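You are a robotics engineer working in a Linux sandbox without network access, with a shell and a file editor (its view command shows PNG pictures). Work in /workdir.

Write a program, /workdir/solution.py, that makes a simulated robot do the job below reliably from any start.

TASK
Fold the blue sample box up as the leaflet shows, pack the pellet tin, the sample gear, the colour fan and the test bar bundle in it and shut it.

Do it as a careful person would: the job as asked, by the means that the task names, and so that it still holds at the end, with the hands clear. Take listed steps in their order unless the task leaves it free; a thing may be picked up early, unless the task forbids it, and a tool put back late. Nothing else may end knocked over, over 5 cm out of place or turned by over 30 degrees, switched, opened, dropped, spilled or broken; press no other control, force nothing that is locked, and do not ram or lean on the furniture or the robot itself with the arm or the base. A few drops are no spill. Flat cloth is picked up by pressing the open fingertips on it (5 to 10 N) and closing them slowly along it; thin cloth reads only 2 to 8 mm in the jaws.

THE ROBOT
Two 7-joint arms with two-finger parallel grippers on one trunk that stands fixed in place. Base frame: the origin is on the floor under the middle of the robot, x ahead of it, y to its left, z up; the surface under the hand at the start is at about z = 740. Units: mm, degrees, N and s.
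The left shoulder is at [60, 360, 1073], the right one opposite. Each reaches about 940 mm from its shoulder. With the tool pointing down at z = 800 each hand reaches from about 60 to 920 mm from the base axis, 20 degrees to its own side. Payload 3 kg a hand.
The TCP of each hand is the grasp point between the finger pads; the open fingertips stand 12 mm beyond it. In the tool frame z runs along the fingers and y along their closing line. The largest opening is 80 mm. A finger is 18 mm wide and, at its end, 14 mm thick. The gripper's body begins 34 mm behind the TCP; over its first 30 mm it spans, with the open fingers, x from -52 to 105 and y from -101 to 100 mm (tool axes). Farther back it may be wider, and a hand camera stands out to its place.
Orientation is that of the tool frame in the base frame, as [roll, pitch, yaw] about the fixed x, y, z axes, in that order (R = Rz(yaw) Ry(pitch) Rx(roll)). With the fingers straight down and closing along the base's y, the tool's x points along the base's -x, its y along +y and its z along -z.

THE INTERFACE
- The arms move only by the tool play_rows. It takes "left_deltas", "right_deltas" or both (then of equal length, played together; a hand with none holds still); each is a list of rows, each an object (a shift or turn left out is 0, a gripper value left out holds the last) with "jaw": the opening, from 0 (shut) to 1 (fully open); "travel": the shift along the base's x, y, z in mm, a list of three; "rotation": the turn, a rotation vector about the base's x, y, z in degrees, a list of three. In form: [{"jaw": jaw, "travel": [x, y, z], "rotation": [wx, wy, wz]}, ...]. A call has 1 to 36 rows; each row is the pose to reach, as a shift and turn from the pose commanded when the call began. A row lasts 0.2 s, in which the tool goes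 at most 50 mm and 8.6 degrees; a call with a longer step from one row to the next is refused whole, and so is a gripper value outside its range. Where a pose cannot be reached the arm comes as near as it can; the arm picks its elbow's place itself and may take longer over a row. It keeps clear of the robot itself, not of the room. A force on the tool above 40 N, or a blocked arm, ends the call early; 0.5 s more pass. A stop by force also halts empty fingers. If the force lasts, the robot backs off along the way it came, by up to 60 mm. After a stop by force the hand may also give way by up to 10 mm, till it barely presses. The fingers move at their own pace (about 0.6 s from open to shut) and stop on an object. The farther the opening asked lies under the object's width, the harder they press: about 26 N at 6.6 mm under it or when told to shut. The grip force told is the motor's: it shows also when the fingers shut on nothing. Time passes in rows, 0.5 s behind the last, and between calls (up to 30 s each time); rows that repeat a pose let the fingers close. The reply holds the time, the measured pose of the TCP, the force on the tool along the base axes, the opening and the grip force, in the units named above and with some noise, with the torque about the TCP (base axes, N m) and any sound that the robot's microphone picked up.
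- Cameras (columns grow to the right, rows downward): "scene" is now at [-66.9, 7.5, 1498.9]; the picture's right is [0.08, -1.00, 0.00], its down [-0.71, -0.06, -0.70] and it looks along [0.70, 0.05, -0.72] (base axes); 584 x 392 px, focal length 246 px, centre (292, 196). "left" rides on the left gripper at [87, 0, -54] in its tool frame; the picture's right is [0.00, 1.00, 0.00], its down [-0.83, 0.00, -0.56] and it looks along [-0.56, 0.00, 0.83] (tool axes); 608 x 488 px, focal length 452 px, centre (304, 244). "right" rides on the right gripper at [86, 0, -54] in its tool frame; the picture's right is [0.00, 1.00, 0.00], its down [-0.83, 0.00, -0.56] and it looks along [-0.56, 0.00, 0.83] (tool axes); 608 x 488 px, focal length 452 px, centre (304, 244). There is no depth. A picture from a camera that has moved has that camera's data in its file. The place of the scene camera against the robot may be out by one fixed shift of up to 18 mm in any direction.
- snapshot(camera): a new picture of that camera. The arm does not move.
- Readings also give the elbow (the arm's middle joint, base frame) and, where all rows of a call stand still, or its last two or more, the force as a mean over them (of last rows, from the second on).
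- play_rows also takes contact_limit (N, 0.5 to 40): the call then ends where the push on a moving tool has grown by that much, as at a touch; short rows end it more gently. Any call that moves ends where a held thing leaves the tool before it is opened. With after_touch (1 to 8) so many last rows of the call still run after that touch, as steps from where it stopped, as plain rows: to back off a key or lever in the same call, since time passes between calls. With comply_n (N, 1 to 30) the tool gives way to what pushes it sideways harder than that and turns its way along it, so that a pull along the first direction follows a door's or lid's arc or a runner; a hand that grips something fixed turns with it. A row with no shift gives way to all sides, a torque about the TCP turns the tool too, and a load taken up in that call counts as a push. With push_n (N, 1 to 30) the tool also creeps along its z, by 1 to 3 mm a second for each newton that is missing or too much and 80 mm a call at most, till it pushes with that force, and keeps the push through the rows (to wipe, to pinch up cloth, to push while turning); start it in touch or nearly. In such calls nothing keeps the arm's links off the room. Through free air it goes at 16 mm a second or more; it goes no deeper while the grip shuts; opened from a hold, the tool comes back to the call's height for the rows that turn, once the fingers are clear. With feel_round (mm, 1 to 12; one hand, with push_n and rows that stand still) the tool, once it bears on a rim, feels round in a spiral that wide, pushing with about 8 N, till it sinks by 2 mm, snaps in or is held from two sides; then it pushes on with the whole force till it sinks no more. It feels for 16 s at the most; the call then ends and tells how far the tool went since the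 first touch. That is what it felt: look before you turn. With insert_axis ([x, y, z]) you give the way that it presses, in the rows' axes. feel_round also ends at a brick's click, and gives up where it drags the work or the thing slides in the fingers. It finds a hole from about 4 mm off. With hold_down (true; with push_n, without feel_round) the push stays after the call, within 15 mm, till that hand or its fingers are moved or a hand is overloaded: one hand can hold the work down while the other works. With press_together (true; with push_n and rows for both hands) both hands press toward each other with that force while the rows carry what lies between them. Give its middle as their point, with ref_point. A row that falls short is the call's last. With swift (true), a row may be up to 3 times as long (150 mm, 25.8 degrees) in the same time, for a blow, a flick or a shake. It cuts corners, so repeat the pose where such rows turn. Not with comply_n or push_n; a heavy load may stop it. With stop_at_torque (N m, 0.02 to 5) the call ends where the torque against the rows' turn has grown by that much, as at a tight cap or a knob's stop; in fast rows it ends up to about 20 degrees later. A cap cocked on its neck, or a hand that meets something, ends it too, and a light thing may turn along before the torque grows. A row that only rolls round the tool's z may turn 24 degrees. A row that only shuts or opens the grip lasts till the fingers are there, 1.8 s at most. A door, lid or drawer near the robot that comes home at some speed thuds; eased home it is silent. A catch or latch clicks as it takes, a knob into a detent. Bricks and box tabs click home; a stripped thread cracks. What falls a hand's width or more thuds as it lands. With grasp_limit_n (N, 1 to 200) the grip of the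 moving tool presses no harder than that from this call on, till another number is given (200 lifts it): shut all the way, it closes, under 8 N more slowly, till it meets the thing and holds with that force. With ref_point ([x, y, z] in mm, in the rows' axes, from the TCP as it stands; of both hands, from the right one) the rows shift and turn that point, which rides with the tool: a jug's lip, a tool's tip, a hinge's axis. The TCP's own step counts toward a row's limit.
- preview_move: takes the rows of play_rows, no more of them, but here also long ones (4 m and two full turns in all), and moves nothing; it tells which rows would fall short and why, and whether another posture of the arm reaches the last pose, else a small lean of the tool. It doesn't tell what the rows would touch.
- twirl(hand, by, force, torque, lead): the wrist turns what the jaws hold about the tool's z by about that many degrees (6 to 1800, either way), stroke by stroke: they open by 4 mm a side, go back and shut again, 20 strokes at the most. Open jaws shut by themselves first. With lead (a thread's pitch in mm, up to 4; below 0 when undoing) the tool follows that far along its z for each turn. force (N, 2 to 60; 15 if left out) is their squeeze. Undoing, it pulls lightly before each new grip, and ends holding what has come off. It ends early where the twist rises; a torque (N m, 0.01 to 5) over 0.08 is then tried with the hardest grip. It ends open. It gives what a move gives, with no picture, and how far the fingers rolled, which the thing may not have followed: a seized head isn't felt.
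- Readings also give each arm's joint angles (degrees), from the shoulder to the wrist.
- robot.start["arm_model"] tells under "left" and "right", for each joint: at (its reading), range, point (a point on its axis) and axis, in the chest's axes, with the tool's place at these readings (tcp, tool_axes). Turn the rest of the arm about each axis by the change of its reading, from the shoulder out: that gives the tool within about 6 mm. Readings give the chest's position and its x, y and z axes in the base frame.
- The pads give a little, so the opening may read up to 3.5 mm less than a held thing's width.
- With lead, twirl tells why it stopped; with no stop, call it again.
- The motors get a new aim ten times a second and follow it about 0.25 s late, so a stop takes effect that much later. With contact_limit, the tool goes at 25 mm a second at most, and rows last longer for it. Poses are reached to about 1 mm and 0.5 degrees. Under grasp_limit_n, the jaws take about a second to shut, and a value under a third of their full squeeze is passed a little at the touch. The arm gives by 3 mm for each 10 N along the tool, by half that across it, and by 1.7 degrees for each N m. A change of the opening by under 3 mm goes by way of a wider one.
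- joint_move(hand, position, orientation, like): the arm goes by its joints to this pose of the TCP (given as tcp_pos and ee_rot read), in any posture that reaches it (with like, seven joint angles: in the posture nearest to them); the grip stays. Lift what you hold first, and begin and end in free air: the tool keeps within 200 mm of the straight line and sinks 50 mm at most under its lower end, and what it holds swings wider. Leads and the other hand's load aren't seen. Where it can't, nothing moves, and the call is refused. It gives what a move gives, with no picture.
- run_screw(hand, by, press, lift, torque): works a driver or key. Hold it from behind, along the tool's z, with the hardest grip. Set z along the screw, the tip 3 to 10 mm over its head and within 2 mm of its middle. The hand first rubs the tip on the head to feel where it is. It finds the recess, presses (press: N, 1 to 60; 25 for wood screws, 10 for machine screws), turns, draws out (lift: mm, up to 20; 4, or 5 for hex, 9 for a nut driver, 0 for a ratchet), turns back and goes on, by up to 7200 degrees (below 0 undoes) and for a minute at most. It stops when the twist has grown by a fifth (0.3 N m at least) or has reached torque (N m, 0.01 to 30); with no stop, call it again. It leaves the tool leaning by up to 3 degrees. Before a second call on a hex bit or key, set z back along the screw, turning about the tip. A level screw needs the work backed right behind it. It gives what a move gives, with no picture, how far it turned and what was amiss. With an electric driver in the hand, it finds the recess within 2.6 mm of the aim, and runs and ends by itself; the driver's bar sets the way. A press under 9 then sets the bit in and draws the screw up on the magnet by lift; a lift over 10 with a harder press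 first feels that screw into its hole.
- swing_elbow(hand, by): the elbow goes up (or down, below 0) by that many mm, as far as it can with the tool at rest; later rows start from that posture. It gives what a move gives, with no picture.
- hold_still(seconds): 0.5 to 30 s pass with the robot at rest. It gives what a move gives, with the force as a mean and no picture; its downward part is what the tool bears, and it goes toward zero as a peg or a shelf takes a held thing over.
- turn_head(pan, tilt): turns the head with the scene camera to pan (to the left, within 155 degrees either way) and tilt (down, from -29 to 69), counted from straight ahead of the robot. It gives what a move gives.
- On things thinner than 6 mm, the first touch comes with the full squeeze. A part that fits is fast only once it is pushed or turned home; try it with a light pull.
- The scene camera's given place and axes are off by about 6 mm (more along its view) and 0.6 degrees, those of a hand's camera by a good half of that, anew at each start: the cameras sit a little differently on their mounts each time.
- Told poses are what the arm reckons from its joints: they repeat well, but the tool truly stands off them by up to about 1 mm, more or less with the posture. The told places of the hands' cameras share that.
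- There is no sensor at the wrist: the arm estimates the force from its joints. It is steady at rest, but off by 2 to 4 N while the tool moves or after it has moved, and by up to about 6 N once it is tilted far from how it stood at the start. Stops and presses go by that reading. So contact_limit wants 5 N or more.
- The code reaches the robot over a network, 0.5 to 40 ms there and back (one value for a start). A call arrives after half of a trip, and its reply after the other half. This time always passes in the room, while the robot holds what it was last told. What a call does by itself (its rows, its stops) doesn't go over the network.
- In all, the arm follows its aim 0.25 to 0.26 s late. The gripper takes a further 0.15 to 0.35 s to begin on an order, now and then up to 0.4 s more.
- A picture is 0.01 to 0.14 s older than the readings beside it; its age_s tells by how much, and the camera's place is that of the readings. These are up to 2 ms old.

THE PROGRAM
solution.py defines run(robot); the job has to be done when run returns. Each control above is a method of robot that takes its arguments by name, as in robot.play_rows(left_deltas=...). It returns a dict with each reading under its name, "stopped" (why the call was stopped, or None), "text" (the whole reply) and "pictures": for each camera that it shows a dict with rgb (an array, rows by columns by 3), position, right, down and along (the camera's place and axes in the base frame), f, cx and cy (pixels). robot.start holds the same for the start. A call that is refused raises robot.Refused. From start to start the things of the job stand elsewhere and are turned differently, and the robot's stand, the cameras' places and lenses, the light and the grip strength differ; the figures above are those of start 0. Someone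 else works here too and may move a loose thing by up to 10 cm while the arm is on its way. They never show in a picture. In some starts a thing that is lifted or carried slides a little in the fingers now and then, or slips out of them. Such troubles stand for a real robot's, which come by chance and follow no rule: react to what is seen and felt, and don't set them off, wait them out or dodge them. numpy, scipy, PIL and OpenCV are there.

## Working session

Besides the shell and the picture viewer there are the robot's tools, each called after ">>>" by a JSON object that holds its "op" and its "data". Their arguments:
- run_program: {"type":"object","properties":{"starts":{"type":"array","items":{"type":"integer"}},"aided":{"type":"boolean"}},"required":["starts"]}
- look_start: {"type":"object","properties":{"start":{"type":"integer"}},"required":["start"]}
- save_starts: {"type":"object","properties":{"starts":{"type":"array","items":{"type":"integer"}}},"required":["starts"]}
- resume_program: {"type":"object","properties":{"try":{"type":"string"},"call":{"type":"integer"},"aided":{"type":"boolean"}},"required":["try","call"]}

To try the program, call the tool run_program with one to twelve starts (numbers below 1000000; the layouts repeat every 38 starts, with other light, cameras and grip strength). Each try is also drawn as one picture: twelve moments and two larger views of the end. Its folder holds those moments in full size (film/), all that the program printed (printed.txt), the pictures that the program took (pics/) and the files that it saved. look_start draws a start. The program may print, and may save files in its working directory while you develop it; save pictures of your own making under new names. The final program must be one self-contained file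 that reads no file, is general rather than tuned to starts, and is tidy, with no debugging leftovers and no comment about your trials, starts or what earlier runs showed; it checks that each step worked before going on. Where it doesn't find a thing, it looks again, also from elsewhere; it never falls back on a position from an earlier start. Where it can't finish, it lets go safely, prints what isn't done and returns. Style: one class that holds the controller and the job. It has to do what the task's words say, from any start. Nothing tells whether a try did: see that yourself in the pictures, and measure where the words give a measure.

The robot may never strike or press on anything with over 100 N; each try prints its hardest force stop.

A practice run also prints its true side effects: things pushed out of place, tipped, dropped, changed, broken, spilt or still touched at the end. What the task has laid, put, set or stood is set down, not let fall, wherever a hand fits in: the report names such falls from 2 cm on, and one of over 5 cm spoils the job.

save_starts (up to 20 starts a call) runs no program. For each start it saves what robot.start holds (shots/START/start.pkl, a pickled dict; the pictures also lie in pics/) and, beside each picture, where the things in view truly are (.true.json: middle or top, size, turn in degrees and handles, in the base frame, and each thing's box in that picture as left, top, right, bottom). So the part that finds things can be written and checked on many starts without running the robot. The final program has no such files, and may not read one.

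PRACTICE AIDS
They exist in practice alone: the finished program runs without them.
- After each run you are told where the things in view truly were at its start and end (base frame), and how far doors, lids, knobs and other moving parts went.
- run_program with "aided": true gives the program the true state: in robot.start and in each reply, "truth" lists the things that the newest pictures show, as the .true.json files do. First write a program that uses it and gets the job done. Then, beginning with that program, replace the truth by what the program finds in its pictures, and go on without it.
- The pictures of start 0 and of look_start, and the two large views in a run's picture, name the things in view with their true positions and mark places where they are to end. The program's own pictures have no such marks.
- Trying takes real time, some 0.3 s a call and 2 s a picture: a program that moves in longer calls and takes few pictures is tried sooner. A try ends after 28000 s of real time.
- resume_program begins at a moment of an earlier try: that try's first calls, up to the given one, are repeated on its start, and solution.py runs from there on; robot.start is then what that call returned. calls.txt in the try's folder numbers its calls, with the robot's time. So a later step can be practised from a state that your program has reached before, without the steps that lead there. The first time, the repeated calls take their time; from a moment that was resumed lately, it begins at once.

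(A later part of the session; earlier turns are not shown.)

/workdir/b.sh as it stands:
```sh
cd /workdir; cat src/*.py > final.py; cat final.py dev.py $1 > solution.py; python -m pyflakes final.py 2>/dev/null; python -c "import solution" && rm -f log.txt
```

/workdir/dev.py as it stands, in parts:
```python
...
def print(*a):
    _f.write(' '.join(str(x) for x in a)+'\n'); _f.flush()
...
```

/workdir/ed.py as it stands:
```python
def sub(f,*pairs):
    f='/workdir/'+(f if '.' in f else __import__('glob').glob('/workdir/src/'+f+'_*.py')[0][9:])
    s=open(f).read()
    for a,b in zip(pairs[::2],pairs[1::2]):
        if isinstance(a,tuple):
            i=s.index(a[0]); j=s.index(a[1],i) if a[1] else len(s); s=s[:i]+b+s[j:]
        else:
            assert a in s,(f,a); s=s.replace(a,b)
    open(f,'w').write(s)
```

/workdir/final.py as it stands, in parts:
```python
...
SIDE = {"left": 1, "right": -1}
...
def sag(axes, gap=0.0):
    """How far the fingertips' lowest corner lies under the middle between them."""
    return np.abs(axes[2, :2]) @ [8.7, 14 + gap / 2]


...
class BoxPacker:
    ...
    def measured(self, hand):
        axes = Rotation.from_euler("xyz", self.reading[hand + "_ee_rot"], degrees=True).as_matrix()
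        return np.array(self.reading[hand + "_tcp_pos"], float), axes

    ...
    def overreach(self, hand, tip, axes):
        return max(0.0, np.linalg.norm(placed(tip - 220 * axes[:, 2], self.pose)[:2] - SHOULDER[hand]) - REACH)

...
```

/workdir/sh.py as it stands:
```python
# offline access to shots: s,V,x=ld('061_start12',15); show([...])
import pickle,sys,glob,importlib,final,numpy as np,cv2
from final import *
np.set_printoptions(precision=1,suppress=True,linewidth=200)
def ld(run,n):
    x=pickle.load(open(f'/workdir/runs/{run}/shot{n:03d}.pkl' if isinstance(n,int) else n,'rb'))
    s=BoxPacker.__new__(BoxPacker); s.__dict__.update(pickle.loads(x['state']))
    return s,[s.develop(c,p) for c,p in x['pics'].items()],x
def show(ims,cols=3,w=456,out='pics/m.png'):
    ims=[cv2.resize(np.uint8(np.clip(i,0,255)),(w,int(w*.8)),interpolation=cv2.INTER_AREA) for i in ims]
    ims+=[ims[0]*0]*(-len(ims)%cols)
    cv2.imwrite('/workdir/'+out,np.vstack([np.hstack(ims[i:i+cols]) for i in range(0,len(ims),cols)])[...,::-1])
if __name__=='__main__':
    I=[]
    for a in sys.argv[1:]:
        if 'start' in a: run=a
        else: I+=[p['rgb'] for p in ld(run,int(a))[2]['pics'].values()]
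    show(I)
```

View /workdir/pics/m.png

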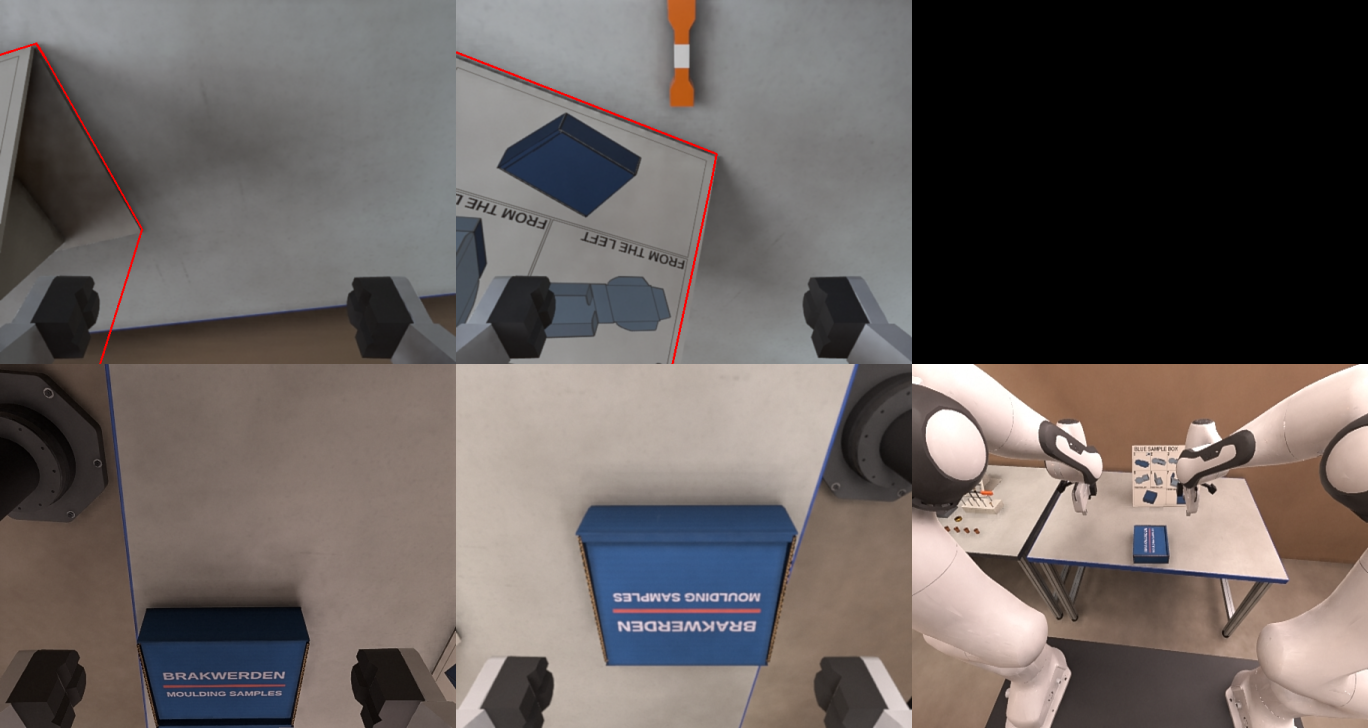

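```bash
cd /workdir && awk '/^LOOK 225/,/^LOOK 305/' runs/064_start4/log.txt | grep -E "^P|^LOOK|>" | cut -c1-90; awk '/^LOOK 305/,/^LOOK 335/' runs/064_start4/log.txt | cut -c1-90 | grep -v joint; python - <<'E'
from sh import *
for f in sorted(glob.glob('runs/064_start4/shot3[0-4]*.pkl')):
    s,V,x=ld('',f); print(f[-7:-4],x['by'],x['truth']['test bar bundle']['centre'],s.items.get('test bar bundle'))
E
```

```text
LOOK 225 520s back wall 521.6,9.7,4.3 box -0.2,-0.7,0.1 q0.82 NS=93/89 FS=94/90 NFE=94/90 
PICK right g46.4 lean0 235 pellet tin 273,-424 true 272,-425,9
PUT 241 pellet tin -38,28 true -39,27,12
LOOK 245 556s 520.0,9.3,4.2 box -0.4,-0.2,0.2 q0.77 NS=93/89 FS=94/90 NFE=94/90 FFE=98/90 
PICK right g46.3 lean0 257 sample gear 7,-474 true 7,-475,9
  > 258 stopped in row 8 (right hand): the held thing left the tool; the commanded pose is
PUT 258 sample gear 7,-474 true 4,-456,8
LOOK 262 586s 520.0,9.4,4.3 box -0.5,-0.3,0.1 q0.76 NS=93/89 FS=94/90 NFE=94/90 FFE=98/90 
PICK right g46.3 lean0 274 sample gear 4,-456 true 4,-457,8
PUT 279 sample gear -37,-28 true -38,-28,11
LOOK 284 624s 518.7,9.4,4.0 box -0.4,-0.5,0.2 q0.84 NS=93/89 FS=94/90 NFE=94/90 FFE=98/90 
PICK left g33.5 lean0 294 colour fan 150,439 true 147,437,8
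PUT 300 colour fan 30,-26 true 27,-28,11
LOOK 305 664s 518.9,9.0,4.0 box -0.6,-0.1,0.1 q0.77 NS=92/89 FS=94/90 NFE=94/90 FFE=98/90 
LOOK 305 664s 518.9,9.0,4.0 box -0.6,-0.1,0.1 q0.77 NS=92/89 FS=94/90 NFE=94/90 FFE=98/90 
    306 668s r[-154.1,-358.6,477.9]F[1,1,-0]g80 box -0.6,-0.1,0.1
    307 672s l[240.9,230.3,189.0]F[-2,-1,0]g78 box -0.7,-0.1,0.1
    309 674s l[274.5,219.3,69.5]F[-3,0,0]g34 box -0.7,-0.1,0.1
    311 676s l[284.0,218.1,30.3]F[-1,1,-0]g34 box -0.7,-0.1,0.1
    313 677s l[288.7,217.7,28.0]F[-1,0,0]g34 box -0.7,-0.1,0.1
    314 678s l[288.1,217.3,7.7]F[-2,-0,-0]g34 box -0.7,-0.1,0.1
    315 680s l[288.1,217.3,7.8]F[-2,0,-1]g17 box -0.7,-0.1,0.1
PICK left g17.4 lean16 315 test bar bundle 311,212 true 312,211,8
    316 683s l[296.8,296.1,15.5]F[-1,-1,1]g17 box -0.7,-0.1,0.1
    317 684s l[296.8,296.3,8.6]F[-2,1,-0]g17 box -0.7,-0.1,0.1
    318 685s l[296.8,296.4,7.5]F[-2,1,0]g28 box -0.7,-0.1,0.1
    319 686s l[296.6,296.5,87.1]F[-1,1,0]g28 box -0.7,-0.1,0.1
PUT 320 test bar bundle 325,291 true 321,289,8
    321 688s r[-154.4,-359.0,477.9]F[-0,0,-1]g80 box -0.7,-0.1,0.1
    322 691s l[325.3,291.6,194.9]F[-1,0,0]g80 box -0.7,-0.1,0.1
    324 693s l[324.1,290.5,69.5]F[-0,-0,-1]g35 box -0.7,-0.1,0.1
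    326 694s l[325.5,290.0,28.1]F[-1,-1,-0]g35 box -0.7,-0.1,0.1
    328 696s l[327.1,290.4,24.7]F[-2,-1,1]g35 box -0.7,-0.1,0.1
    329 697s l[327.3,291.2,4.9]F[-1,-1,-0]g35 box -0.7,-0.1,0.1
    330 698s l[327.2,291.3,4.7]F[-0,-0,0]g10 box -0.7,-0.1,0.1
PICK left g9.8 lean0 330 test bar bundle 327,290 true 321,292,8
  > 331 stopped in row 31 (left hand): the held thing left the tool; the commanded pose is
    331 705s l[163.3,60.7,26.6]F[-1,1,0]g0 box -0.6,-0.1,0.1
PUT 331 test bar bundle 327,290 true 194,96,8
Interrupted: stopped in row 31 (left hand): the held thing left the tool; the commanded po
    332 713s l[-0.2,289.3,229.1]F[-0,-0,-1]g80 r[0.3,-149.8,230.6]F[1,-0,-1]g80 box -0.6,-
LOOK 335 713s 518.8,8.7,4.0 box -0.4,0.2,0.1 q0.75 NS=93/89 FS=94/90 NFE=94/90 FFE=98/90 N
300 carry [815.0, 240.0, 748.0] [818.8 242.9 169.7]
305 look [815.0, 240.0, 748.0] [818.8 242.9 169.7]
308 pick [815.0, 240.0, 748.0] [818.5 243.  170. ]
310 pick [815.0, 240.0, 748.0] [818.9 240.3 169.4]
312 pick [815.0, 240.0, 748.0] [817.3 240.7 169.4]
320 carry [819.0, 320.0, 748.0] [794.9 324.9 170.5]
323 pick [819.0, 320.0, 748.0] [823.1 321.9 168.7]
325 pick [819.0, 320.0, 748.0] [822.1 321.6 169. ]
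327 pick [819.0, 320.0, 748.0] [823.6 321.5 168.9]
335 look [706.0, 118.0, 748.0] [825.1 321.2 169.3]
338 pick [706.0, 118.0, 748.0] [825.1 321.2 169.3]
343 seek [706.0, 118.0, 748.0] None
```

```bash
cd /workdir && python - <<'E'
from ed import sub
sub('g','self.carrier, self.origin = hand, (start, axes)','self.carrier, self.origin = hand, (name, start, axes)',
'''        for hand, (yaw, askew, offset), lean in product(hands, holds, (0, 8, 16, 24)):''',
'''        for hand, (yaw, askew, offset), (lean, rise) in product(hands, holds, ((0, 0), (0, 6), (8, 0), (16, 0), (24, 0))):''',
'4.5 + sag(axes, width)','4.5 + rise + sag(axes, width)',
'''(lean / 2 + abs(askew) / 1.5 + abs(offset) / 2 + 15 * uneven + self.overreach(hand, tip, axes)
                    + np.linalg.norm(toward) / 30 + abs(yaw + 30 * SIDE[hand]) / 60 - 12 * np.sqrt(min(room, 20)))''',
'''(lean / 2 + 2.5 * rise + abs(askew) / 1.5 + abs(offset) / 2 + 15 * uneven
                    + self.overreach(hand, tip, axes) + np.linalg.norm(toward) / 30
                    + abs(yaw + 30 * SIDE[hand]) / 60 - 12 * np.sqrt(min(room, 20)))''')
sub('i','''            self.carrier = None
            if self.reading[hand + "_gripper_width"] > 6:
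                tip, axes = self.origin
''','''            self.carrier, (name, tip, axes) = None, self.origin
            if self.reading[hand + "_gripper_width"] < 6:
                self.items[name][:2] = self.measured(hand)[0][:2]
            else:
''','''                for _ in range(4):
                    if done():''','''                for _ in range(5):
                    if done():''')
E
./b.sh; grep -A12 "^  > 258" runs/064_start4/log.txt | cut -c1-100
```

```text
  > 258 stopped in row 8 (right hand): the held thing left the tool; the commanded pose is now the m
    258 581s r[-2.6,-378.0,21.9]F[-0,1,-1]g0 box -0.5,-0.2,0.2
PUT 258 sample gear 7,-474 true 4,-456,8
Interrupted: stopped in row 8 (right hand): the held thing left the tool; the commanded pose is now 
    259 586s l[0.4,289.2,229.9]F[2,0,0]g77 r[-0.2,-151.3,229.7]F[-1,1,0]g80 box -0.4,-0.2,0.2
LOOK 262 586s 520.0,9.4,4.3 box -0.5,-0.3,0.1 q0.76 NS=93/89 FS=94/90 NFE=94/90 FFE=98/90 NBE=92/92 
    263 591s l[-103.7,359.1,478.3]F[-0,-1,-1]g77 box -0.5,-0.4,0.1
    264 594s r[4.8,-456.3,194.6]F[2,-1,1]g80 box -0.6,-0.3,0.2
    266 596s r[3.7,-456.8,69.6]F[1,0,0]g68 box -0.5,-0.3,0.2
    268 598s r[4.2,-455.9,28.5]F[-0,-2,0]g68 box -0.5,-0.3,0.2
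    270 600s r[5.0,-455.8,194.3]F[0,1,1]g78 box -0.5,-0.3,0.2
    272 604s r[3.8,-456.5,24.5]F[0,-0,0]g68 box -0.5,-0.3,0.2
    273 605s r[3.9,-456.4,4.3]F[-0,0,1]g68 box -0.5,-0.3,0.2
```

>>> {"op": "run_program", "data": {"starts": [39,40,47,49,50,51,53,54,57,44], "aided": true}}

```text
start 39: the program ran to its end; ended at 767 s after 381 calls; force stops 0; side effects: none; picture: runs/068_start39/film.png
truly, at the start (base frame, mm): blue sample box middle [583.0, -43.0, 741.0], turned -9.0 degrees; pellet tin middle [528.0, -331.0, 749.0], turned 38.0 degrees; blue sample box inside top [584.0, -42.0, 743.0], turned -9.0 degrees; sample gear middle [747.0, -253.0, 748.0], turned -10.0 degrees; colour fan middle [467.0, 320.0, 748.0], turned 173.0 degrees; test bar bundle middle [750.0, 389.0, 748.0], turned 115.0 degrees; blue sample box inner wall middle [555.0, -211.0, 741.0], turned to -0.0 degrees (shut 90.0, open 0.0); blue sample box wall top middle [560.0, -182.0, 741.0], turned to -0.0 degrees (shut 90.0, open 0.0); blue sample box front wall middle [565.0, -154.0, 741.0], turned to -0.0 degrees (shut 90.0, open 0.0); blue sample box left front ear middle [449.0, -135.0, 741.0], turned to -0.0 degrees (shut 90.0, open 0.0); blue sample box right front ear middle [680.0, -173.0, 741.0], turned to -0.0 degrees (shut 90.0, open 0.0); blue sample box left lid wing middle [515.0, 194.0, 741.0], turned to 0.0 degrees (shut 90.0, open 0.0); blue sample box lid middle [619.0, 173.0, 741.0], turned to 0.0 degrees (shut 90.0, open 0.0); blue sample box left back ear middle [486.0, 86.0, 741.0], turned to 0.0 degrees (shut 90.0, open 0.0); blue sample box left side middle [468.0, -24.0, 741.0], turned to 0.0 degrees (shut 90.0, open 0.0); blue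 sample box back wall middle [602.0, 68.0, 741.0], turned to -0.0 degrees (shut 90.0, open 0.0)
truly, at the end (base frame, mm): blue sample box middle [520.0, 101.0, 741.0], turned 1.0 degrees; pellet tin middle [483.0, 130.0, 752.0], turned 95.0 degrees; blue sample box inside top [520.0, 103.0, 743.0], turned 1.0 degrees; sample gear middle [512.0, -11.0, 748.0], turned 48.0 degrees; colour fan middle [469.0, 505.0, 748.0], turned 172.0 degrees; test bar bundle middle [755.0, 449.0, 748.0], turned 116.0 degrees; blue sample box lid flap middle [518.0, 358.0, 890.0], turned to 58.6 degrees (shut 90.0, open 0.0); blue sample box left lid wing middle [433.0, 284.0, 838.0], turned to 95.9 degrees (shut 90.0, open 0.0); blue sample box lid middle [518.0, 294.0, 821.0], turned to -0.5 degrees (shut 90.0, open 0.0)
truly, parts that move: blue sample box inner wall turns from 90 (shut) to 0 (open) degrees: -0 at the start, -1.5 to 112.4 on the way, 90.1 at the end; blue sample box wall top turns from 90 (shut) to 0 (open) degrees: -0 at the start, -0.2 to 97.8 on the way, 89.1 at the end; blue sample box front wall turns from 90 (shut) to 0 (open) degrees: -0 at the start, -0 to 91 on the way, 89.4 at the end; blue sample box left front ear turns from 90 (shut) to 0 (open) degrees: -0 at the start, -52.7 to 156.7 on the way, 89.6 at the end; blue sample box right front ear turns from 90 (shut) to 0 (open) degrees: -0 at the start, -55.6 to 155.9 on the way, 89.6 at the end; blue sample box left lid wing turns from 90 (shut) to 0 (open) degrees: 0 at the start, 0 to 161.2 on the way, 95.9 at the end; blue sample box lid turns from 90 (shut) to 0 (open) degrees: 0 at the start, -0.5 to 6.8 on the way, -0.5 at the end; blue sample box left back ear turns from 90 (shut) to 0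 (open) degrees: 0 at the start, -58.2 to 159.2 on the way, 93.2 at the end

start 40: the program ran to its end; ended at 771 s after 358 calls; force stops 0; side effects: none; picture: runs/068_start40/film.png
truly, at the start (base frame, mm): blue sample box middle [649.0, -116.0, 741.0], turned 22.0 degrees; pellet tin middle [486.0, -369.0, 749.0], turned 80.0 degrees; blue sample box inside top [648.0, -114.0, 743.0], turned 22.0 degrees; sample gear middle [752.0, -430.0, 748.0], turned 95.0 degrees; colour fan middle [627.0, 333.0, 748.0], turned -12.0 degrees; test bar bundle middle [489.0, 279.0, 748.0], turned -143.0 degrees; blue sample box right lid wing middle [664.0, 131.0, 741.0], turned to 0.0 degrees (shut 90.0, open 0.0); blue sample box lid middle [566.0, 88.0, 741.0], turned to 0.0 degrees (shut 90.0, open 0.0); blue sample box lid flap middle [528.0, 182.0, 741.0], turned to 0.0 degrees (shut 90.0, open 0.0); blue sample box right back ear middle [715.0, 32.0, 741.0], turned to 0.0 degrees (shut 90.0, open 0.0); blue sample box back wall middle [607.0, -12.0, 741.0], turned to -0.0 degrees (shut 90.0, open 0.0); blue sample box left front ear middle [583.0, -264.0, 741.0], turned to -0.0 degrees (shut 90.0, open 0.0); blue sample box left side middle [540.0, -160.0, 741.0], turned to 0.0 degrees (shut 90.0, open 0.0); blue sample box left lid wing middle [466.0, 50.0, 741.0], turned to 0.0 degrees (shut 90.0, open 0.0); blue sample box front wall middle [691.0, -220.0, 741.0], turned to -0.0 degrees (shut 90.0, open 0.0); blue sample box wall top middle [702.0, -246.0, 741.0], turned to -0.0 degrees (shut 90.0, open 0.0)
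truly, at the end (base frame, mm): blue sample box inside top [550.0, 8.0, 743.0], turned 2.0 degrees
truly, parts that move: blue sample box right lid wing turns from 90 (shut) to 0 (open) degrees: 0 at the start, -0.1 to 161.6 on the way, 95.9 at the end; blue sample box lid turns from 90 (shut) to 0 (open) degrees: 0 at the start, -0.5 to 94.6 on the way, 94.6 at the end; blue sample box lid flap turns from 90 (shut) to 0 (open) degrees: 0 at the start, -0.1 to 102.9 on the way, 85.1 at the end; blue sample box right back ear turns from 90 (shut) to 0 (open) degrees: 0 at the start, -54.8 to 158.8 on the way, 89.5 at the end; blue sample box back wall turns from 90 (shut) to 0 (open) degrees: -0 at the start, -0.5 to 90.6 on the way, 87.7 at the end; blue sample box left front ear turns from 90 (shut) to 0 (open) degrees: -0 at the start, -52.9 to 157.7 on the way, 89.6 at the end; blue sample box left side turns from 90 (shut) to 0 (open) degrees: 0 at the start, -0.1 to 154.5 on the way, 89.7 at the end; blue sample box left lid wing turns from 90 (shut) to 0 (open) degrees: 0 at the start, -0.3 to 162.5 on the way, 96.7 at the end

start 47: the program ran to its end; ended at 792 s after 375 calls; force stops 0; side effects: none; picture: runs/068_start47/film.png
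truly, at the start (base frame, mm): blue sample box middle [683.0, -86.0, 741.0], turned 24.0 degrees; pellet tin middle [716.0, -361.0, 749.0], turned -139.0 degrees; blue sample box inside top [683.0, -85.0, 743.0], turned 24.0 degrees; sample gear middle [566.0, -323.0, 748.0], turned -53.0 degrees; colour fan middle [649.0, 307.0, 748.0], turned 152.0 degrees; test bar bundle middle [795.0, 356.0, 748.0], turned -128.0 degrees; blue sample box left front ear middle [623.0, -237.0, 741.0], turned to -0.0 degrees (shut 90.0, open 0.0); blue sample box lid flap middle [552.0, 207.0, 741.0], turned to 0.0 degrees (shut 90.0, open 0.0); blue sample box right lid wing middle [690.0, 161.0, 741.0], turned to 0.0 degrees (shut 90.0, open 0.0); blue sample box lid middle [594.0, 114.0, 741.0], turned to 0.0 degrees (shut 90.0, open 0.0); blue sample box inner wall middle [753.0, -241.0, 741.0], turned to 0.0 degrees (shut 90.0, open 0.0); blue sample box wall top middle [741.0, -215.0, 741.0], turned to -0.0 degrees (shut 90.0, open 0.0); blue sample box front wall middle [729.0, -189.0, 741.0], turned to -0.0 degrees (shut 90.0, open 0.0); blue sample box left side middle [576.0, -134.0, 741.0], turned to -0.0 degrees (shut 90.0, open 0.0); blue sample box left lid wing middle [495.0, 73.0, 741.0], turned to 0.0 degrees (shut 90.0, open 0.0); blue sample box right back ear middle [744.0, 64.0, 741.0], turned to 0.0 degrees (shut 90.0, open 0.0)
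truly, at the end (base frame, mm): blue sample box middle [596.0, 12.0, 741.0], turned 4.0 degrees
truly, parts that move: blue sample box left front ear turns from 90 (shut) to 0 (open) degrees: -0 at the start, -52.6 to 156.5 on the way, 89.6 at the end; blue sample box lid flap turns from 90 (shut) to 0 (open) degrees: 0 at the start, 0 to 104 on the way, 85.2 at the end; blue sample box right lid wing turns from 90 (shut) to 0 (open) degrees: 0 at the start, -0.1 to 163.4 on the way, 97.3 at the end; blue sample box lid turns from 90 (shut) to 0 (open) degrees: 0 at the start, -0.3 to 94.6 on the way, 94.6 at the end; blue sample box inner wall turns from 90 (shut) to 0 (open) degrees: 0 at the start, 0 to 108.9 on the way, 89.8 at the end; blue sample box wall top turns from 90 (shut) to 0 (open) degrees: -0 at the start, -0 to 99.5 on the way, 89.4 at the end; blue sample box front wall turns from 90 (shut) to 0 (open) degrees: -0 at the start, -0.4 to 90.5 on the way, 89.4 at the end; blue sample box left side turns from 90 (shut) to 0 (open) degrees: -0 at the start, -0.4 to 154.3 on the way, 89.7 at the end

start 49: the program ran to its end; ended at 838 s after 389 calls; force stops 2, the hardest at 40 N; side effects: none; picture: runs/068_start49/film.png
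truly, at the start (base frame, mm): blue sample box middle [584.0, 9.0, 741.0], turned 31.0 degrees; pellet tin middle [445.0, -248.0, 749.0], turned 164.0 degrees; blue sample box inside top [583.0, 10.0, 743.0], turned 31.0 degrees; sample gear middle [767.0, -270.0, 748.0], turned 157.0 degrees; colour fan middle [509.0, 440.0, 748.0], turned -145.0 degrees; test bar bundle middle [769.0, 454.0, 748.0], turned -90.0 degrees; blue sample box lid flap middle [419.0, 285.0, 741.0], turned to 0.0 degrees (shut 90.0, open 0.0); blue sample box inner wall middle [671.0, -137.0, 741.0], turned to 0.0 degrees (shut 90.0, open 0.0); blue sample box lid middle [472.0, 197.0, 741.0], turned to 0.0 degrees (shut 90.0, open 0.0); blue sample box right lid wing middle [562.0, 255.0, 741.0], turned to 0.0 degrees (shut 90.0, open 0.0); blue sample box wall top middle [656.0, -112.0, 741.0], turned to -0.0 degrees (shut 90.0, open 0.0); blue sample box front wall middle [641.0, -88.0, 741.0], turned to -0.0 degrees (shut 90.0, open 0.0); blue sample box left front ear middle [541.0, -148.0, 741.0], turned to -0.0 degrees (shut 90.0, open 0.0); blue sample box left lid wing middle [378.0, 146.0, 741.0], turned to 0.0 degrees (shut 90.0, open 0.0); blue sample box back wall middle [527.0, 105.0, 741.0], turned to 0.0 degrees (shut 90.0, open 0.0); blue sample box right back ear middle [627.0, 165.0, 741.0], turned to 0.0 degrees (shut 90.0, open 0.0)
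truly, at the end (base frame, mm): blue sample box middle [521.0, 7.0, 741.0], turned 3.0 degrees; blue sample box inside top [521.0, 9.0, 743.0], turned 3.0 degrees
truly, parts that move: blue sample box lid flap turns from 90 (shut) to 0 (open) degrees: 0 at the start, 0 to 104.3 on the way, 85.2 at the end; blue sample box inner wall turns from 90 (shut) to 0 (open) degrees: 0 at the start, 0 to 109.1 on the way, 90.4 at the end; blue sample box lid turns from 90 (shut) to 0 (open) degrees: 0 at the start, -0.4 to 94.6 on the way, 94.6 at the end; blue sample box right lid wing turns from 90 (shut) to 0 (open) degrees: 0 at the start, -0.1 to 161.5 on the way, 96.1 at the end; blue sample box wall top turns from 90 (shut) to 0 (open) degrees: -0 at the start, -0.1 to 99.1 on the way, 88.8 at the end; blue sample box front wall turns from 90 (shut) to 0 (open) degrees: -0 at the start, -0.1 to 90.5 on the way, 89.4 at the end; blue sample box left front ear turns from 90 (shut) to 0 (open) degrees: -0 at the start, -52.6 to 156.2 on the way, 89.6 at the end; blue sample box left lid wing turns from 90 (shut) to 0 (open) degrees: 0 at the start, 0 to 161.5 on the way, 96.1 at the end

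start 50: the program ran to its end; ended at 811 s after 382 calls; force stops 0; side effects: none; picture: runs/068_start50/film.png
truly, at the start (base frame, mm): blue sample box middle [558.0, 20.0, 741.0], turned 7.0 degrees; pellet tin middle [603.0, -330.0, 749.0], turned -19.0 degrees; blue sample box inside top [558.0, 22.0, 743.0], turned 7.0 degrees; sample gear middle [857.0, -206.0, 748.0], turned -154.0 degrees; colour fan middle [733.0, 462.0, 748.0], turned 65.0 degrees; test bar bundle middle [495.0, 426.0, 748.0], turned -66.0 degrees; blue sample box lid middle [532.0, 238.0, 741.0], turned to 0.0 degrees (shut 90.0, open 0.0); blue sample box inner wall middle [579.0, -148.0, 741.0], turned to -0.0 degrees (shut 90.0, open 0.0); blue sample box wall top middle [575.0, -120.0, 741.0], turned to -0.0 degrees (shut 90.0, open 0.0); blue sample box lid flap middle [520.0, 340.0, 741.0], turned to 0.0 degrees (shut 90.0, open 0.0); blue sample box front wall middle [572.0, -91.0, 741.0], turned to -0.0 degrees (shut 90.0, open 0.0); blue sample box right lid wing middle [637.0, 254.0, 741.0], turned to 0.0 degrees (shut 90.0, open 0.0); blue sample box right front ear middle [688.0, -77.0, 741.0], turned to -0.0 degrees (shut 90.0, open 0.0); blue sample box left lid wing middle [425.0, 228.0, 741.0], turned to 0.0 degrees (shut 90.0, open 0.0); blue sample box back wall middle [545.0, 132.0, 741.0], turned to -0.0 degrees (shut 90.0, open 0.0); blue sample box right back ear middle [661.0, 145.0, 741.0], turned to 0.0 degrees (shut 90.0, open 0.0)
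truly, at the end (base frame, mm): 
truly, parts that move: blue sample box lid turns from 90 (shut) to 0 (open) degrees: 0 at the start, -0.4 to 94.6 on the way, 94.6 at the end; blue sample box inner wall turns from 90 (shut) to 0 (open) degrees: -0 at the start, -1.6 to 109.7 on the way, 91.1 at the end; blue sample box wall top turns from 90 (shut) to 0 (open) degrees: -0 at the start, -0.1 to 97.9 on the way, 88 at the end; blue sample box lid flap turns from 90 (shut) to 0 (open) degrees: 0 at the start, 0 to 104.4 on the way, 85.1 at the end; blue sample box front wall turns from 90 (shut) to 0 (open) degrees: -0 at the start, -0 to 90.8 on the way, 89.4 at the end; blue sample box right lid wing turns from 90 (shut) to 0 (open) degrees: 0 at the start, -0.1 to 160.9 on the way, 95.7 at the end; blue sample box right front ear turns from 90 (shut) to 0 (open) degrees: -0 at the start, -52.9 to 157 on the way, 89.6 at the end; blue sample box left lid wing turns from 90 (shut) to 0 (open) degrees: 0 at the start, -0.2 to 160.3 on the way, 95.3 at the end

start 51: the program ran to its end; ended at 832 s after 395 calls; force stops 0; side effects: none; picture: runs/068_start51/film.png
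truly, at the start (base frame, mm): blue sample box middle [609.0, 19.0, 741.0], turned 31.0 degrees; pellet tin middle [525.0, -381.0, 749.0], turned -41.0 degrees; blue sample box inside top [608.0, 20.0, 743.0], turned 31.0 degrees; sample gear middle [740.0, -362.0, 748.0], turned 49.0 degrees; colour fan middle [589.0, 464.0, 748.0], turned -166.0 degrees; test bar bundle middle [612.0, 362.0, 748.0], turned -153.0 degrees; blue sample box right back ear middle [652.0, 175.0, 741.0], turned to 0.0 degrees (shut 90.0, open 0.0); blue sample box right lid wing middle [587.0, 265.0, 741.0], turned to 0.0 degrees (shut 90.0, open 0.0); blue sample box back wall middle [551.0, 115.0, 741.0], turned to -0.0 degrees (shut 90.0, open 0.0); blue sample box lid middle [497.0, 207.0, 741.0], turned to 0.0 degrees (shut 90.0, open 0.0); blue sample box right side middle [709.0, 78.0, 741.0], turned to 0.0 degrees (shut 90.0, open 0.0); blue sample box left front ear middle [565.0, -138.0, 741.0], turned to -0.0 degrees (shut 90.0, open 0.0); blue sample box lid flap middle [444.0, 295.0, 741.0], turned to 0.0 degrees (shut 90.0, open 0.0); blue sample box inner wall middle [695.0, -127.0, 741.0], turned to 0.0 degrees (shut 90.0, open 0.0); blue sample box wall top middle [681.0, -103.0, 741.0], turned to -0.0 degrees (shut 90.0, open 0.0); blue sample box front wall middle [666.0, -78.0, 741.0], turned to -0.0 degrees (shut 90.0, open 0.0)
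truly, at the end (base frame, mm): blue sample box middle [561.0, 20.0, 741.0], turned 3.0 degrees
truly, parts that move: blue sample box right back ear turns from 90 (shut) to 0 (open) degrees: 0 at the start, -54.6 to 159.8 on the way, 89.5 at the end; blue sample box right lid wing turns from 90 (shut) to 0 (open) degrees: 0 at the start, 0 to 162.5 on the way, 96.5 at the end; blue sample box back wall turns from 90 (shut) to 0 (open) degrees: -0 at the start, -1.7 to 90.6 on the way, 87.7 at the end; blue sample box lid turns from 90 (shut) to 0 (open) degrees: 0 at the start, -0.3 to 94.6 on the way, 94.6 at the end; blue sample box right side turns from 90 (shut) to 0 (open) degrees: 0 at the start, 0 to 153.9 on the way, 90.3 at the end; blue sample box left front ear turns from 90 (shut) to 0 (open) degrees: -0 at the start, -52.5 to 156.6 on the way, 89.6 at the end; blue sample box lid flap turns from 90 (shut) to 0 (open) degrees: 0 at the start, 0 to 102.9 on the way, 85.1 at the end; blue sample box inner wall turns from 90 (shut) to 0 (open) degrees: 0 at the start, -1.5 to 112.6 on the way, 90.1 at the end

start 53: the program ran to its end; ended at 784 s after 366 calls; force stops 0; side effects: none; picture: runs/068_start53/film.png
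truly, at the start (base frame, mm): blue sample box middle [615.0, 31.0, 741.0], turned 10.0 degrees; pellet tin middle [620.0, -359.0, 749.0], turned -129.0 degrees; blue sample box inside top [615.0, 33.0, 743.0], turned 10.0 degrees; sample gear middle [423.0, -176.0, 748.0], turned 40.0 degrees; colour fan middle [458.0, 485.0, 748.0], turned 161.0 degrees; test bar bundle middle [678.0, 521.0, 748.0], turned 92.0 degrees; blue sample box inner wall middle [644.0, -136.0, 741.0], turned to -0.0 degrees (shut 90.0, open 0.0); blue sample box wall top middle [639.0, -108.0, 741.0], turned to -0.0 degrees (shut 90.0, open 0.0); blue sample box front wall middle [634.0, -80.0, 741.0], turned to -0.0 degrees (shut 90.0, open 0.0); blue sample box left front ear middle [519.0, -99.0, 741.0], turned to -0.0 degrees (shut 90.0, open 0.0); blue sample box right front ear middle [750.0, -60.0, 741.0], turned to -0.0 degrees (shut 90.0, open 0.0); blue sample box left side middle [500.0, 12.0, 741.0], turned to 0.0 degrees (shut 90.0, open 0.0); blue sample box lid flap middle [562.0, 348.0, 741.0], turned to 0.0 degrees (shut 90.0, open 0.0); blue sample box right side middle [731.0, 51.0, 741.0], turned to 0.0 degrees (shut 90.0, open 0.0); blue sample box lid middle [579.0, 247.0, 741.0], turned to 0.0 degrees (shut 90.0, open 0.0); blue sample box right lid wing middle [684.0, 268.0, 741.0], turned to 0.0 degrees (shut 90.0, open 0.0)
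truly, at the end (base frame, mm): blue sample box middle [553.0, 12.0, 741.0], turned 3.0 degrees; blue sample box inside top [552.0, 14.0, 743.0], turned 3.0 degrees
truly, parts that move: blue sample box inner wall turns from 90 (shut) to 0 (open) degrees: -0 at the start, -0 to 110.3 on the way, 90.7 at the end; blue sample box wall top turns from 90 (shut) to 0 (open) degrees: -0 at the start, -0.1 to 97.9 on the way, 88.5 at the end; blue sample box front wall turns from 90 (shut) to 0 (open) degrees: -0 at the start, -0 to 90.5 on the way, 89.4 at the end; blue sample box left front ear turns from 90 (shut) to 0 (open) degrees: -0 at the start, -51.7 to 157.1 on the way, 89.6 at the end; blue sample box right front ear turns from 90 (shut) to 0 (open) degrees: -0 at the start, -56.2 to 156.3 on the way, 89.6 at the end; blue sample box left side turns from 90 (shut) to 0 (open) degrees: 0 at the start, 0 to 154.2 on the way, 89.6 at the end; blue sample box lid flap turns from 90 (shut) to 0 (open) degrees: 0 at the start, -0.1 to 104.8 on the way, 85.1 at the end; blue sample box right side turns from 90 (shut) to 0 (open) degrees: 0 at the start, 0 to 153.9 on the way, 90.6 at the end

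start 54: the program ran to its end; ended at 891 s after 415 calls; force stops 0; side effects: none; picture: runs/068_start54/film.png
truly, at the start (base frame, mm): blue sample box middle [503.0, 162.0, 741.0], turned -6.0 degrees; pellet tin middle [438.0, -263.0, 749.0], turned -120.0 degrees; blue sample box inside top [503.0, 164.0, 743.0], turned -6.0 degrees; sample gear middle [527.0, -122.0, 748.0], turned -50.0 degrees; colour fan middle [693.0, 517.0, 748.0], turned 134.0 degrees; test bar bundle middle [574.0, 603.0, 748.0], turned -99.0 degrees; blue sample box inner wall middle [484.0, -6.0, 741.0], turned to -0.0 degrees (shut 90.0, open 0.0); blue sample box wall top middle [487.0, 22.0, 741.0], turned to -0.0 degrees (shut 90.0, open 0.0); blue sample box front wall middle [490.0, 50.0, 741.0], turned to -0.0 degrees (shut 90.0, open 0.0); blue sample box right front ear middle [607.0, 37.0, 741.0], turned to -0.0 degrees (shut 90.0, open 0.0); blue sample box left front ear middle [374.0, 63.0, 741.0], turned to -0.0 degrees (shut 90.0, open 0.0); blue sample box right side middle [619.0, 149.0, 741.0], turned to 0.0 degrees (shut 90.0, open 0.0); blue sample box lid middle [527.0, 380.0, 741.0], turned to 0.0 degrees (shut 90.0, open 0.0); blue sample box left lid wing middle [422.0, 395.0, 741.0], turned to 0.0 degrees (shut 90.0, open 0.0); blue sample box lid flap middle [539.0, 482.0, 741.0], turned to 0.0 degrees (shut 90.0, open 0.0); blue sample box left side middle [386.0, 175.0, 741.0], turned to 0.0 degrees (shut 90.0, open 0.0)
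truly, at the end (base frame, mm): blue sample box middle [476.0, 14.0, 741.0], turned 3.0 degrees
truly, parts that move: blue sample box inner wall turns from 90 (shut) to 0 (open) degrees: -0 at the start, -1.5 to 110.2 on the way, 89.5 at the end; blue sample box wall top turns from 90 (shut) to 0 (open) degrees: -0 at the start, -0.1 to 97.9 on the way, 89.8 at the end; blue sample box front wall turns from 90 (shut) to 0 (open) degrees: -0 at the start, -0.1 to 91 on the way, 89.4 at the end; blue sample box right front ear turns from 90 (shut) to 0 (open) degrees: -0 at the start, -56 to 155.9 on the way, 89.6 at the end; blue sample box left front ear turns from 90 (shut) to 0 (open) degrees: -0 at the start, -53.3 to 155.1 on the way, 89.6 at the end; blue sample box right side turns from 90 (shut) to 0 (open) degrees: 0 at the start, 0 to 153.9 on the way, 90.4 at the end; blue sample box lid turns from 90 (shut) to 0 (open) degrees: 0 at the start, -0.7 to 94.6 on the way, 94.6 at the end; blue sample box left lid wing turns from 90 (shut) to 0 (open) degrees: 0 at the start, 0 to 162.5 on the way, 96.4 at the end

start 57: the program ran to its end; ended at 832 s after 394 calls; force stops 2, the hardest at 40 N; side effects: none; picture: runs/068_start57/film.png
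truly, at the start (base frame, mm): blue sample box middle [498.0, -16.0, 741.0], turned 29.0 degrees; pellet tin middle [466.0, -301.0, 749.0], turned 75.0 degrees; blue sample box inside top [497.0, -15.0, 743.0], turned 29.0 degrees; sample gear middle [524.0, -432.0, 748.0], turned 174.0 degrees; colour fan middle [500.0, 355.0, 748.0], turned -42.0 degrees; test bar bundle middle [637.0, 304.0, 748.0], turned 119.0 degrees; blue sample box right back ear middle [546.0, 138.0, 741.0], turned to 0.0 degrees (shut 90.0, open 0.0); blue sample box right lid wing middle [484.0, 230.0, 741.0], turned to 0.0 degrees (shut 90.0, open 0.0); blue sample box right side middle [600.0, 41.0, 741.0], turned to 0.0 degrees (shut 90.0, open 0.0); blue sample box left front ear middle [450.0, -171.0, 741.0], turned to -0.0 degrees (shut 90.0, open 0.0); blue sample box inner wall middle [580.0, -165.0, 741.0], turned to 0.0 degrees (shut 90.0, open 0.0); blue sample box back wall middle [444.0, 82.0, 741.0], turned to -0.0 degrees (shut 90.0, open 0.0); blue sample box wall top middle [566.0, -140.0, 741.0], turned to -0.0 degrees (shut 90.0, open 0.0); blue sample box front wall middle [552.0, -114.0, 741.0], turned to -0.0 degrees (shut 90.0, open 0.0); blue sample box lid middle [392.0, 176.0, 741.0], turned to 0.0 degrees (shut 90.0, open 0.0); blue sample box left side middle [395.0, -73.0, 741.0], turned to 0.0 degrees (shut 90.0, open 0.0)
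truly, at the end (base frame, mm): 
truly, parts that move: blue sample box right back ear turns from 90 (shut) to 0 (open) degrees: 0 at the start, -54.4 to 159.5 on the way, 91.2 at the end; blue sample box right lid wing turns from 90 (shut) to 0 (open) degrees: 0 at the start, -0.1 to 163.8 on the way, 97.5 at the end; blue sample box right side turns from 90 (shut) to 0 (open) degrees: 0 at the start, 0 to 154.3 on the way, 89.9 at the end; blue sample box left front ear turns from 90 (shut) to 0 (open) degrees: -0 at the start, -52.4 to 157.3 on the way, 89.6 at the end; blue sample box inner wall turns from 90 (shut) to 0 (open) degrees: 0 at the start, 0 to 104.5 on the way, 89.7 at the end; blue sample box back wall turns from 90 (shut) to 0 (open) degrees: -0 at the start, -0.9 to 90.6 on the way, 87.8 at the end; blue sample box wall top turns from 90 (shut) to 0 (open) degrees: -0 at the start, -0.1 to 97.4 on the way, 89.7 at the end; blue sample box front wall turns from 90 (shut) to 0 (open) degrees: -0 at the start, -0 to 90.5 on the way, 89.4 at the end

start 44: the program ran to its end; ended at 808 s after 382 calls; force stops 0; side effects: none; picture: runs/068_start44/film.png
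truly, at the start (base frame, mm): blue sample box middle [547.0, -63.0, 741.0], turned 3.0 degrees; pellet tin middle [521.0, -315.0, 749.0], turned 54.0 degrees; blue sample box inside top [547.0, -61.0, 743.0], turned 3.0 degrees; sample gear middle [773.0, -352.0, 748.0], turned 128.0 degrees; colour fan middle [566.0, 366.0, 748.0], turned -92.0 degrees; test bar bundle middle [706.0, 271.0, 748.0], turned -68.0 degrees; blue sample box lid middle [536.0, 156.0, 741.0], turned to 0.0 degrees (shut 90.0, open 0.0); blue sample box right lid wing middle [643.0, 165.0, 741.0], turned to 0.0 degrees (shut 90.0, open 0.0); blue sample box back wall middle [541.0, 49.0, 741.0], turned to -0.0 degrees (shut 90.0, open 0.0); blue sample box lid flap middle [531.0, 259.0, 741.0], turned to 0.0 degrees (shut 90.0, open 0.0); blue sample box left lid wing middle [429.0, 154.0, 741.0], turned to 0.0 degrees (shut 90.0, open 0.0); blue sample box right back ear middle [658.0, 55.0, 741.0], turned to 0.0 degrees (shut 90.0, open 0.0); blue sample box left back ear middle [425.0, 43.0, 741.0], turned to 0.0 degrees (shut 90.0, open 0.0); blue sample box inner wall middle [555.0, -232.0, 741.0], turned to -0.0 degrees (shut 90.0, open 0.0); blue sample box right front ear middle [669.0, -169.0, 741.0], turned to -0.0 degrees (shut 90.0, open 0.0); blue sample box wall top middle [554.0, -204.0, 741.0], turned to -0.0 degrees (shut 90.0, open 0.0)
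truly, at the end (base frame, mm): blue sample box middle [552.0, 10.0, 741.0], turned 3.0 degrees
truly, parts that move: blue sample box lid turns from 90 (shut) to 0 (open) degrees: 0 at the start, -0.3 to 94.4 on the way, 94.4 at the end; blue sample box right lid wing turns from 90 (shut) to 0 (open) degrees: 0 at the start, -0.1 to 160.7 on the way, 95.1 at the end; blue sample box back wall turns from 90 (shut) to 0 (open) degrees: -0 at the start, -0.6 to 90.6 on the way, 87.9 at the end; blue sample box lid flap turns from 90 (shut) to 0 (open) degrees: 0 at the start, 0 to 104.2 on the way, 85.4 at the end; blue sample box left lid wing turns from 90 (shut) to 0 (open) degrees: 0 at the start, -0.2 to 161.1 on the way, 95.7 at the end; blue sample box right back ear turns from 90 (shut) to 0 (open) degrees: 0 at the start, -54.9 to 159.1 on the way, 92.3 at the end; blue sample box left back ear turns from 90 (shut) to 0 (open) degrees: 0 at the start, -57.5 to 159 on the way, 92.3 at the end; blue sample box inner wall turns from 90 (shut) to 0 (open) degrees: -0 at the start, -0 to 107.8 on the way, 90.2 at the end
```

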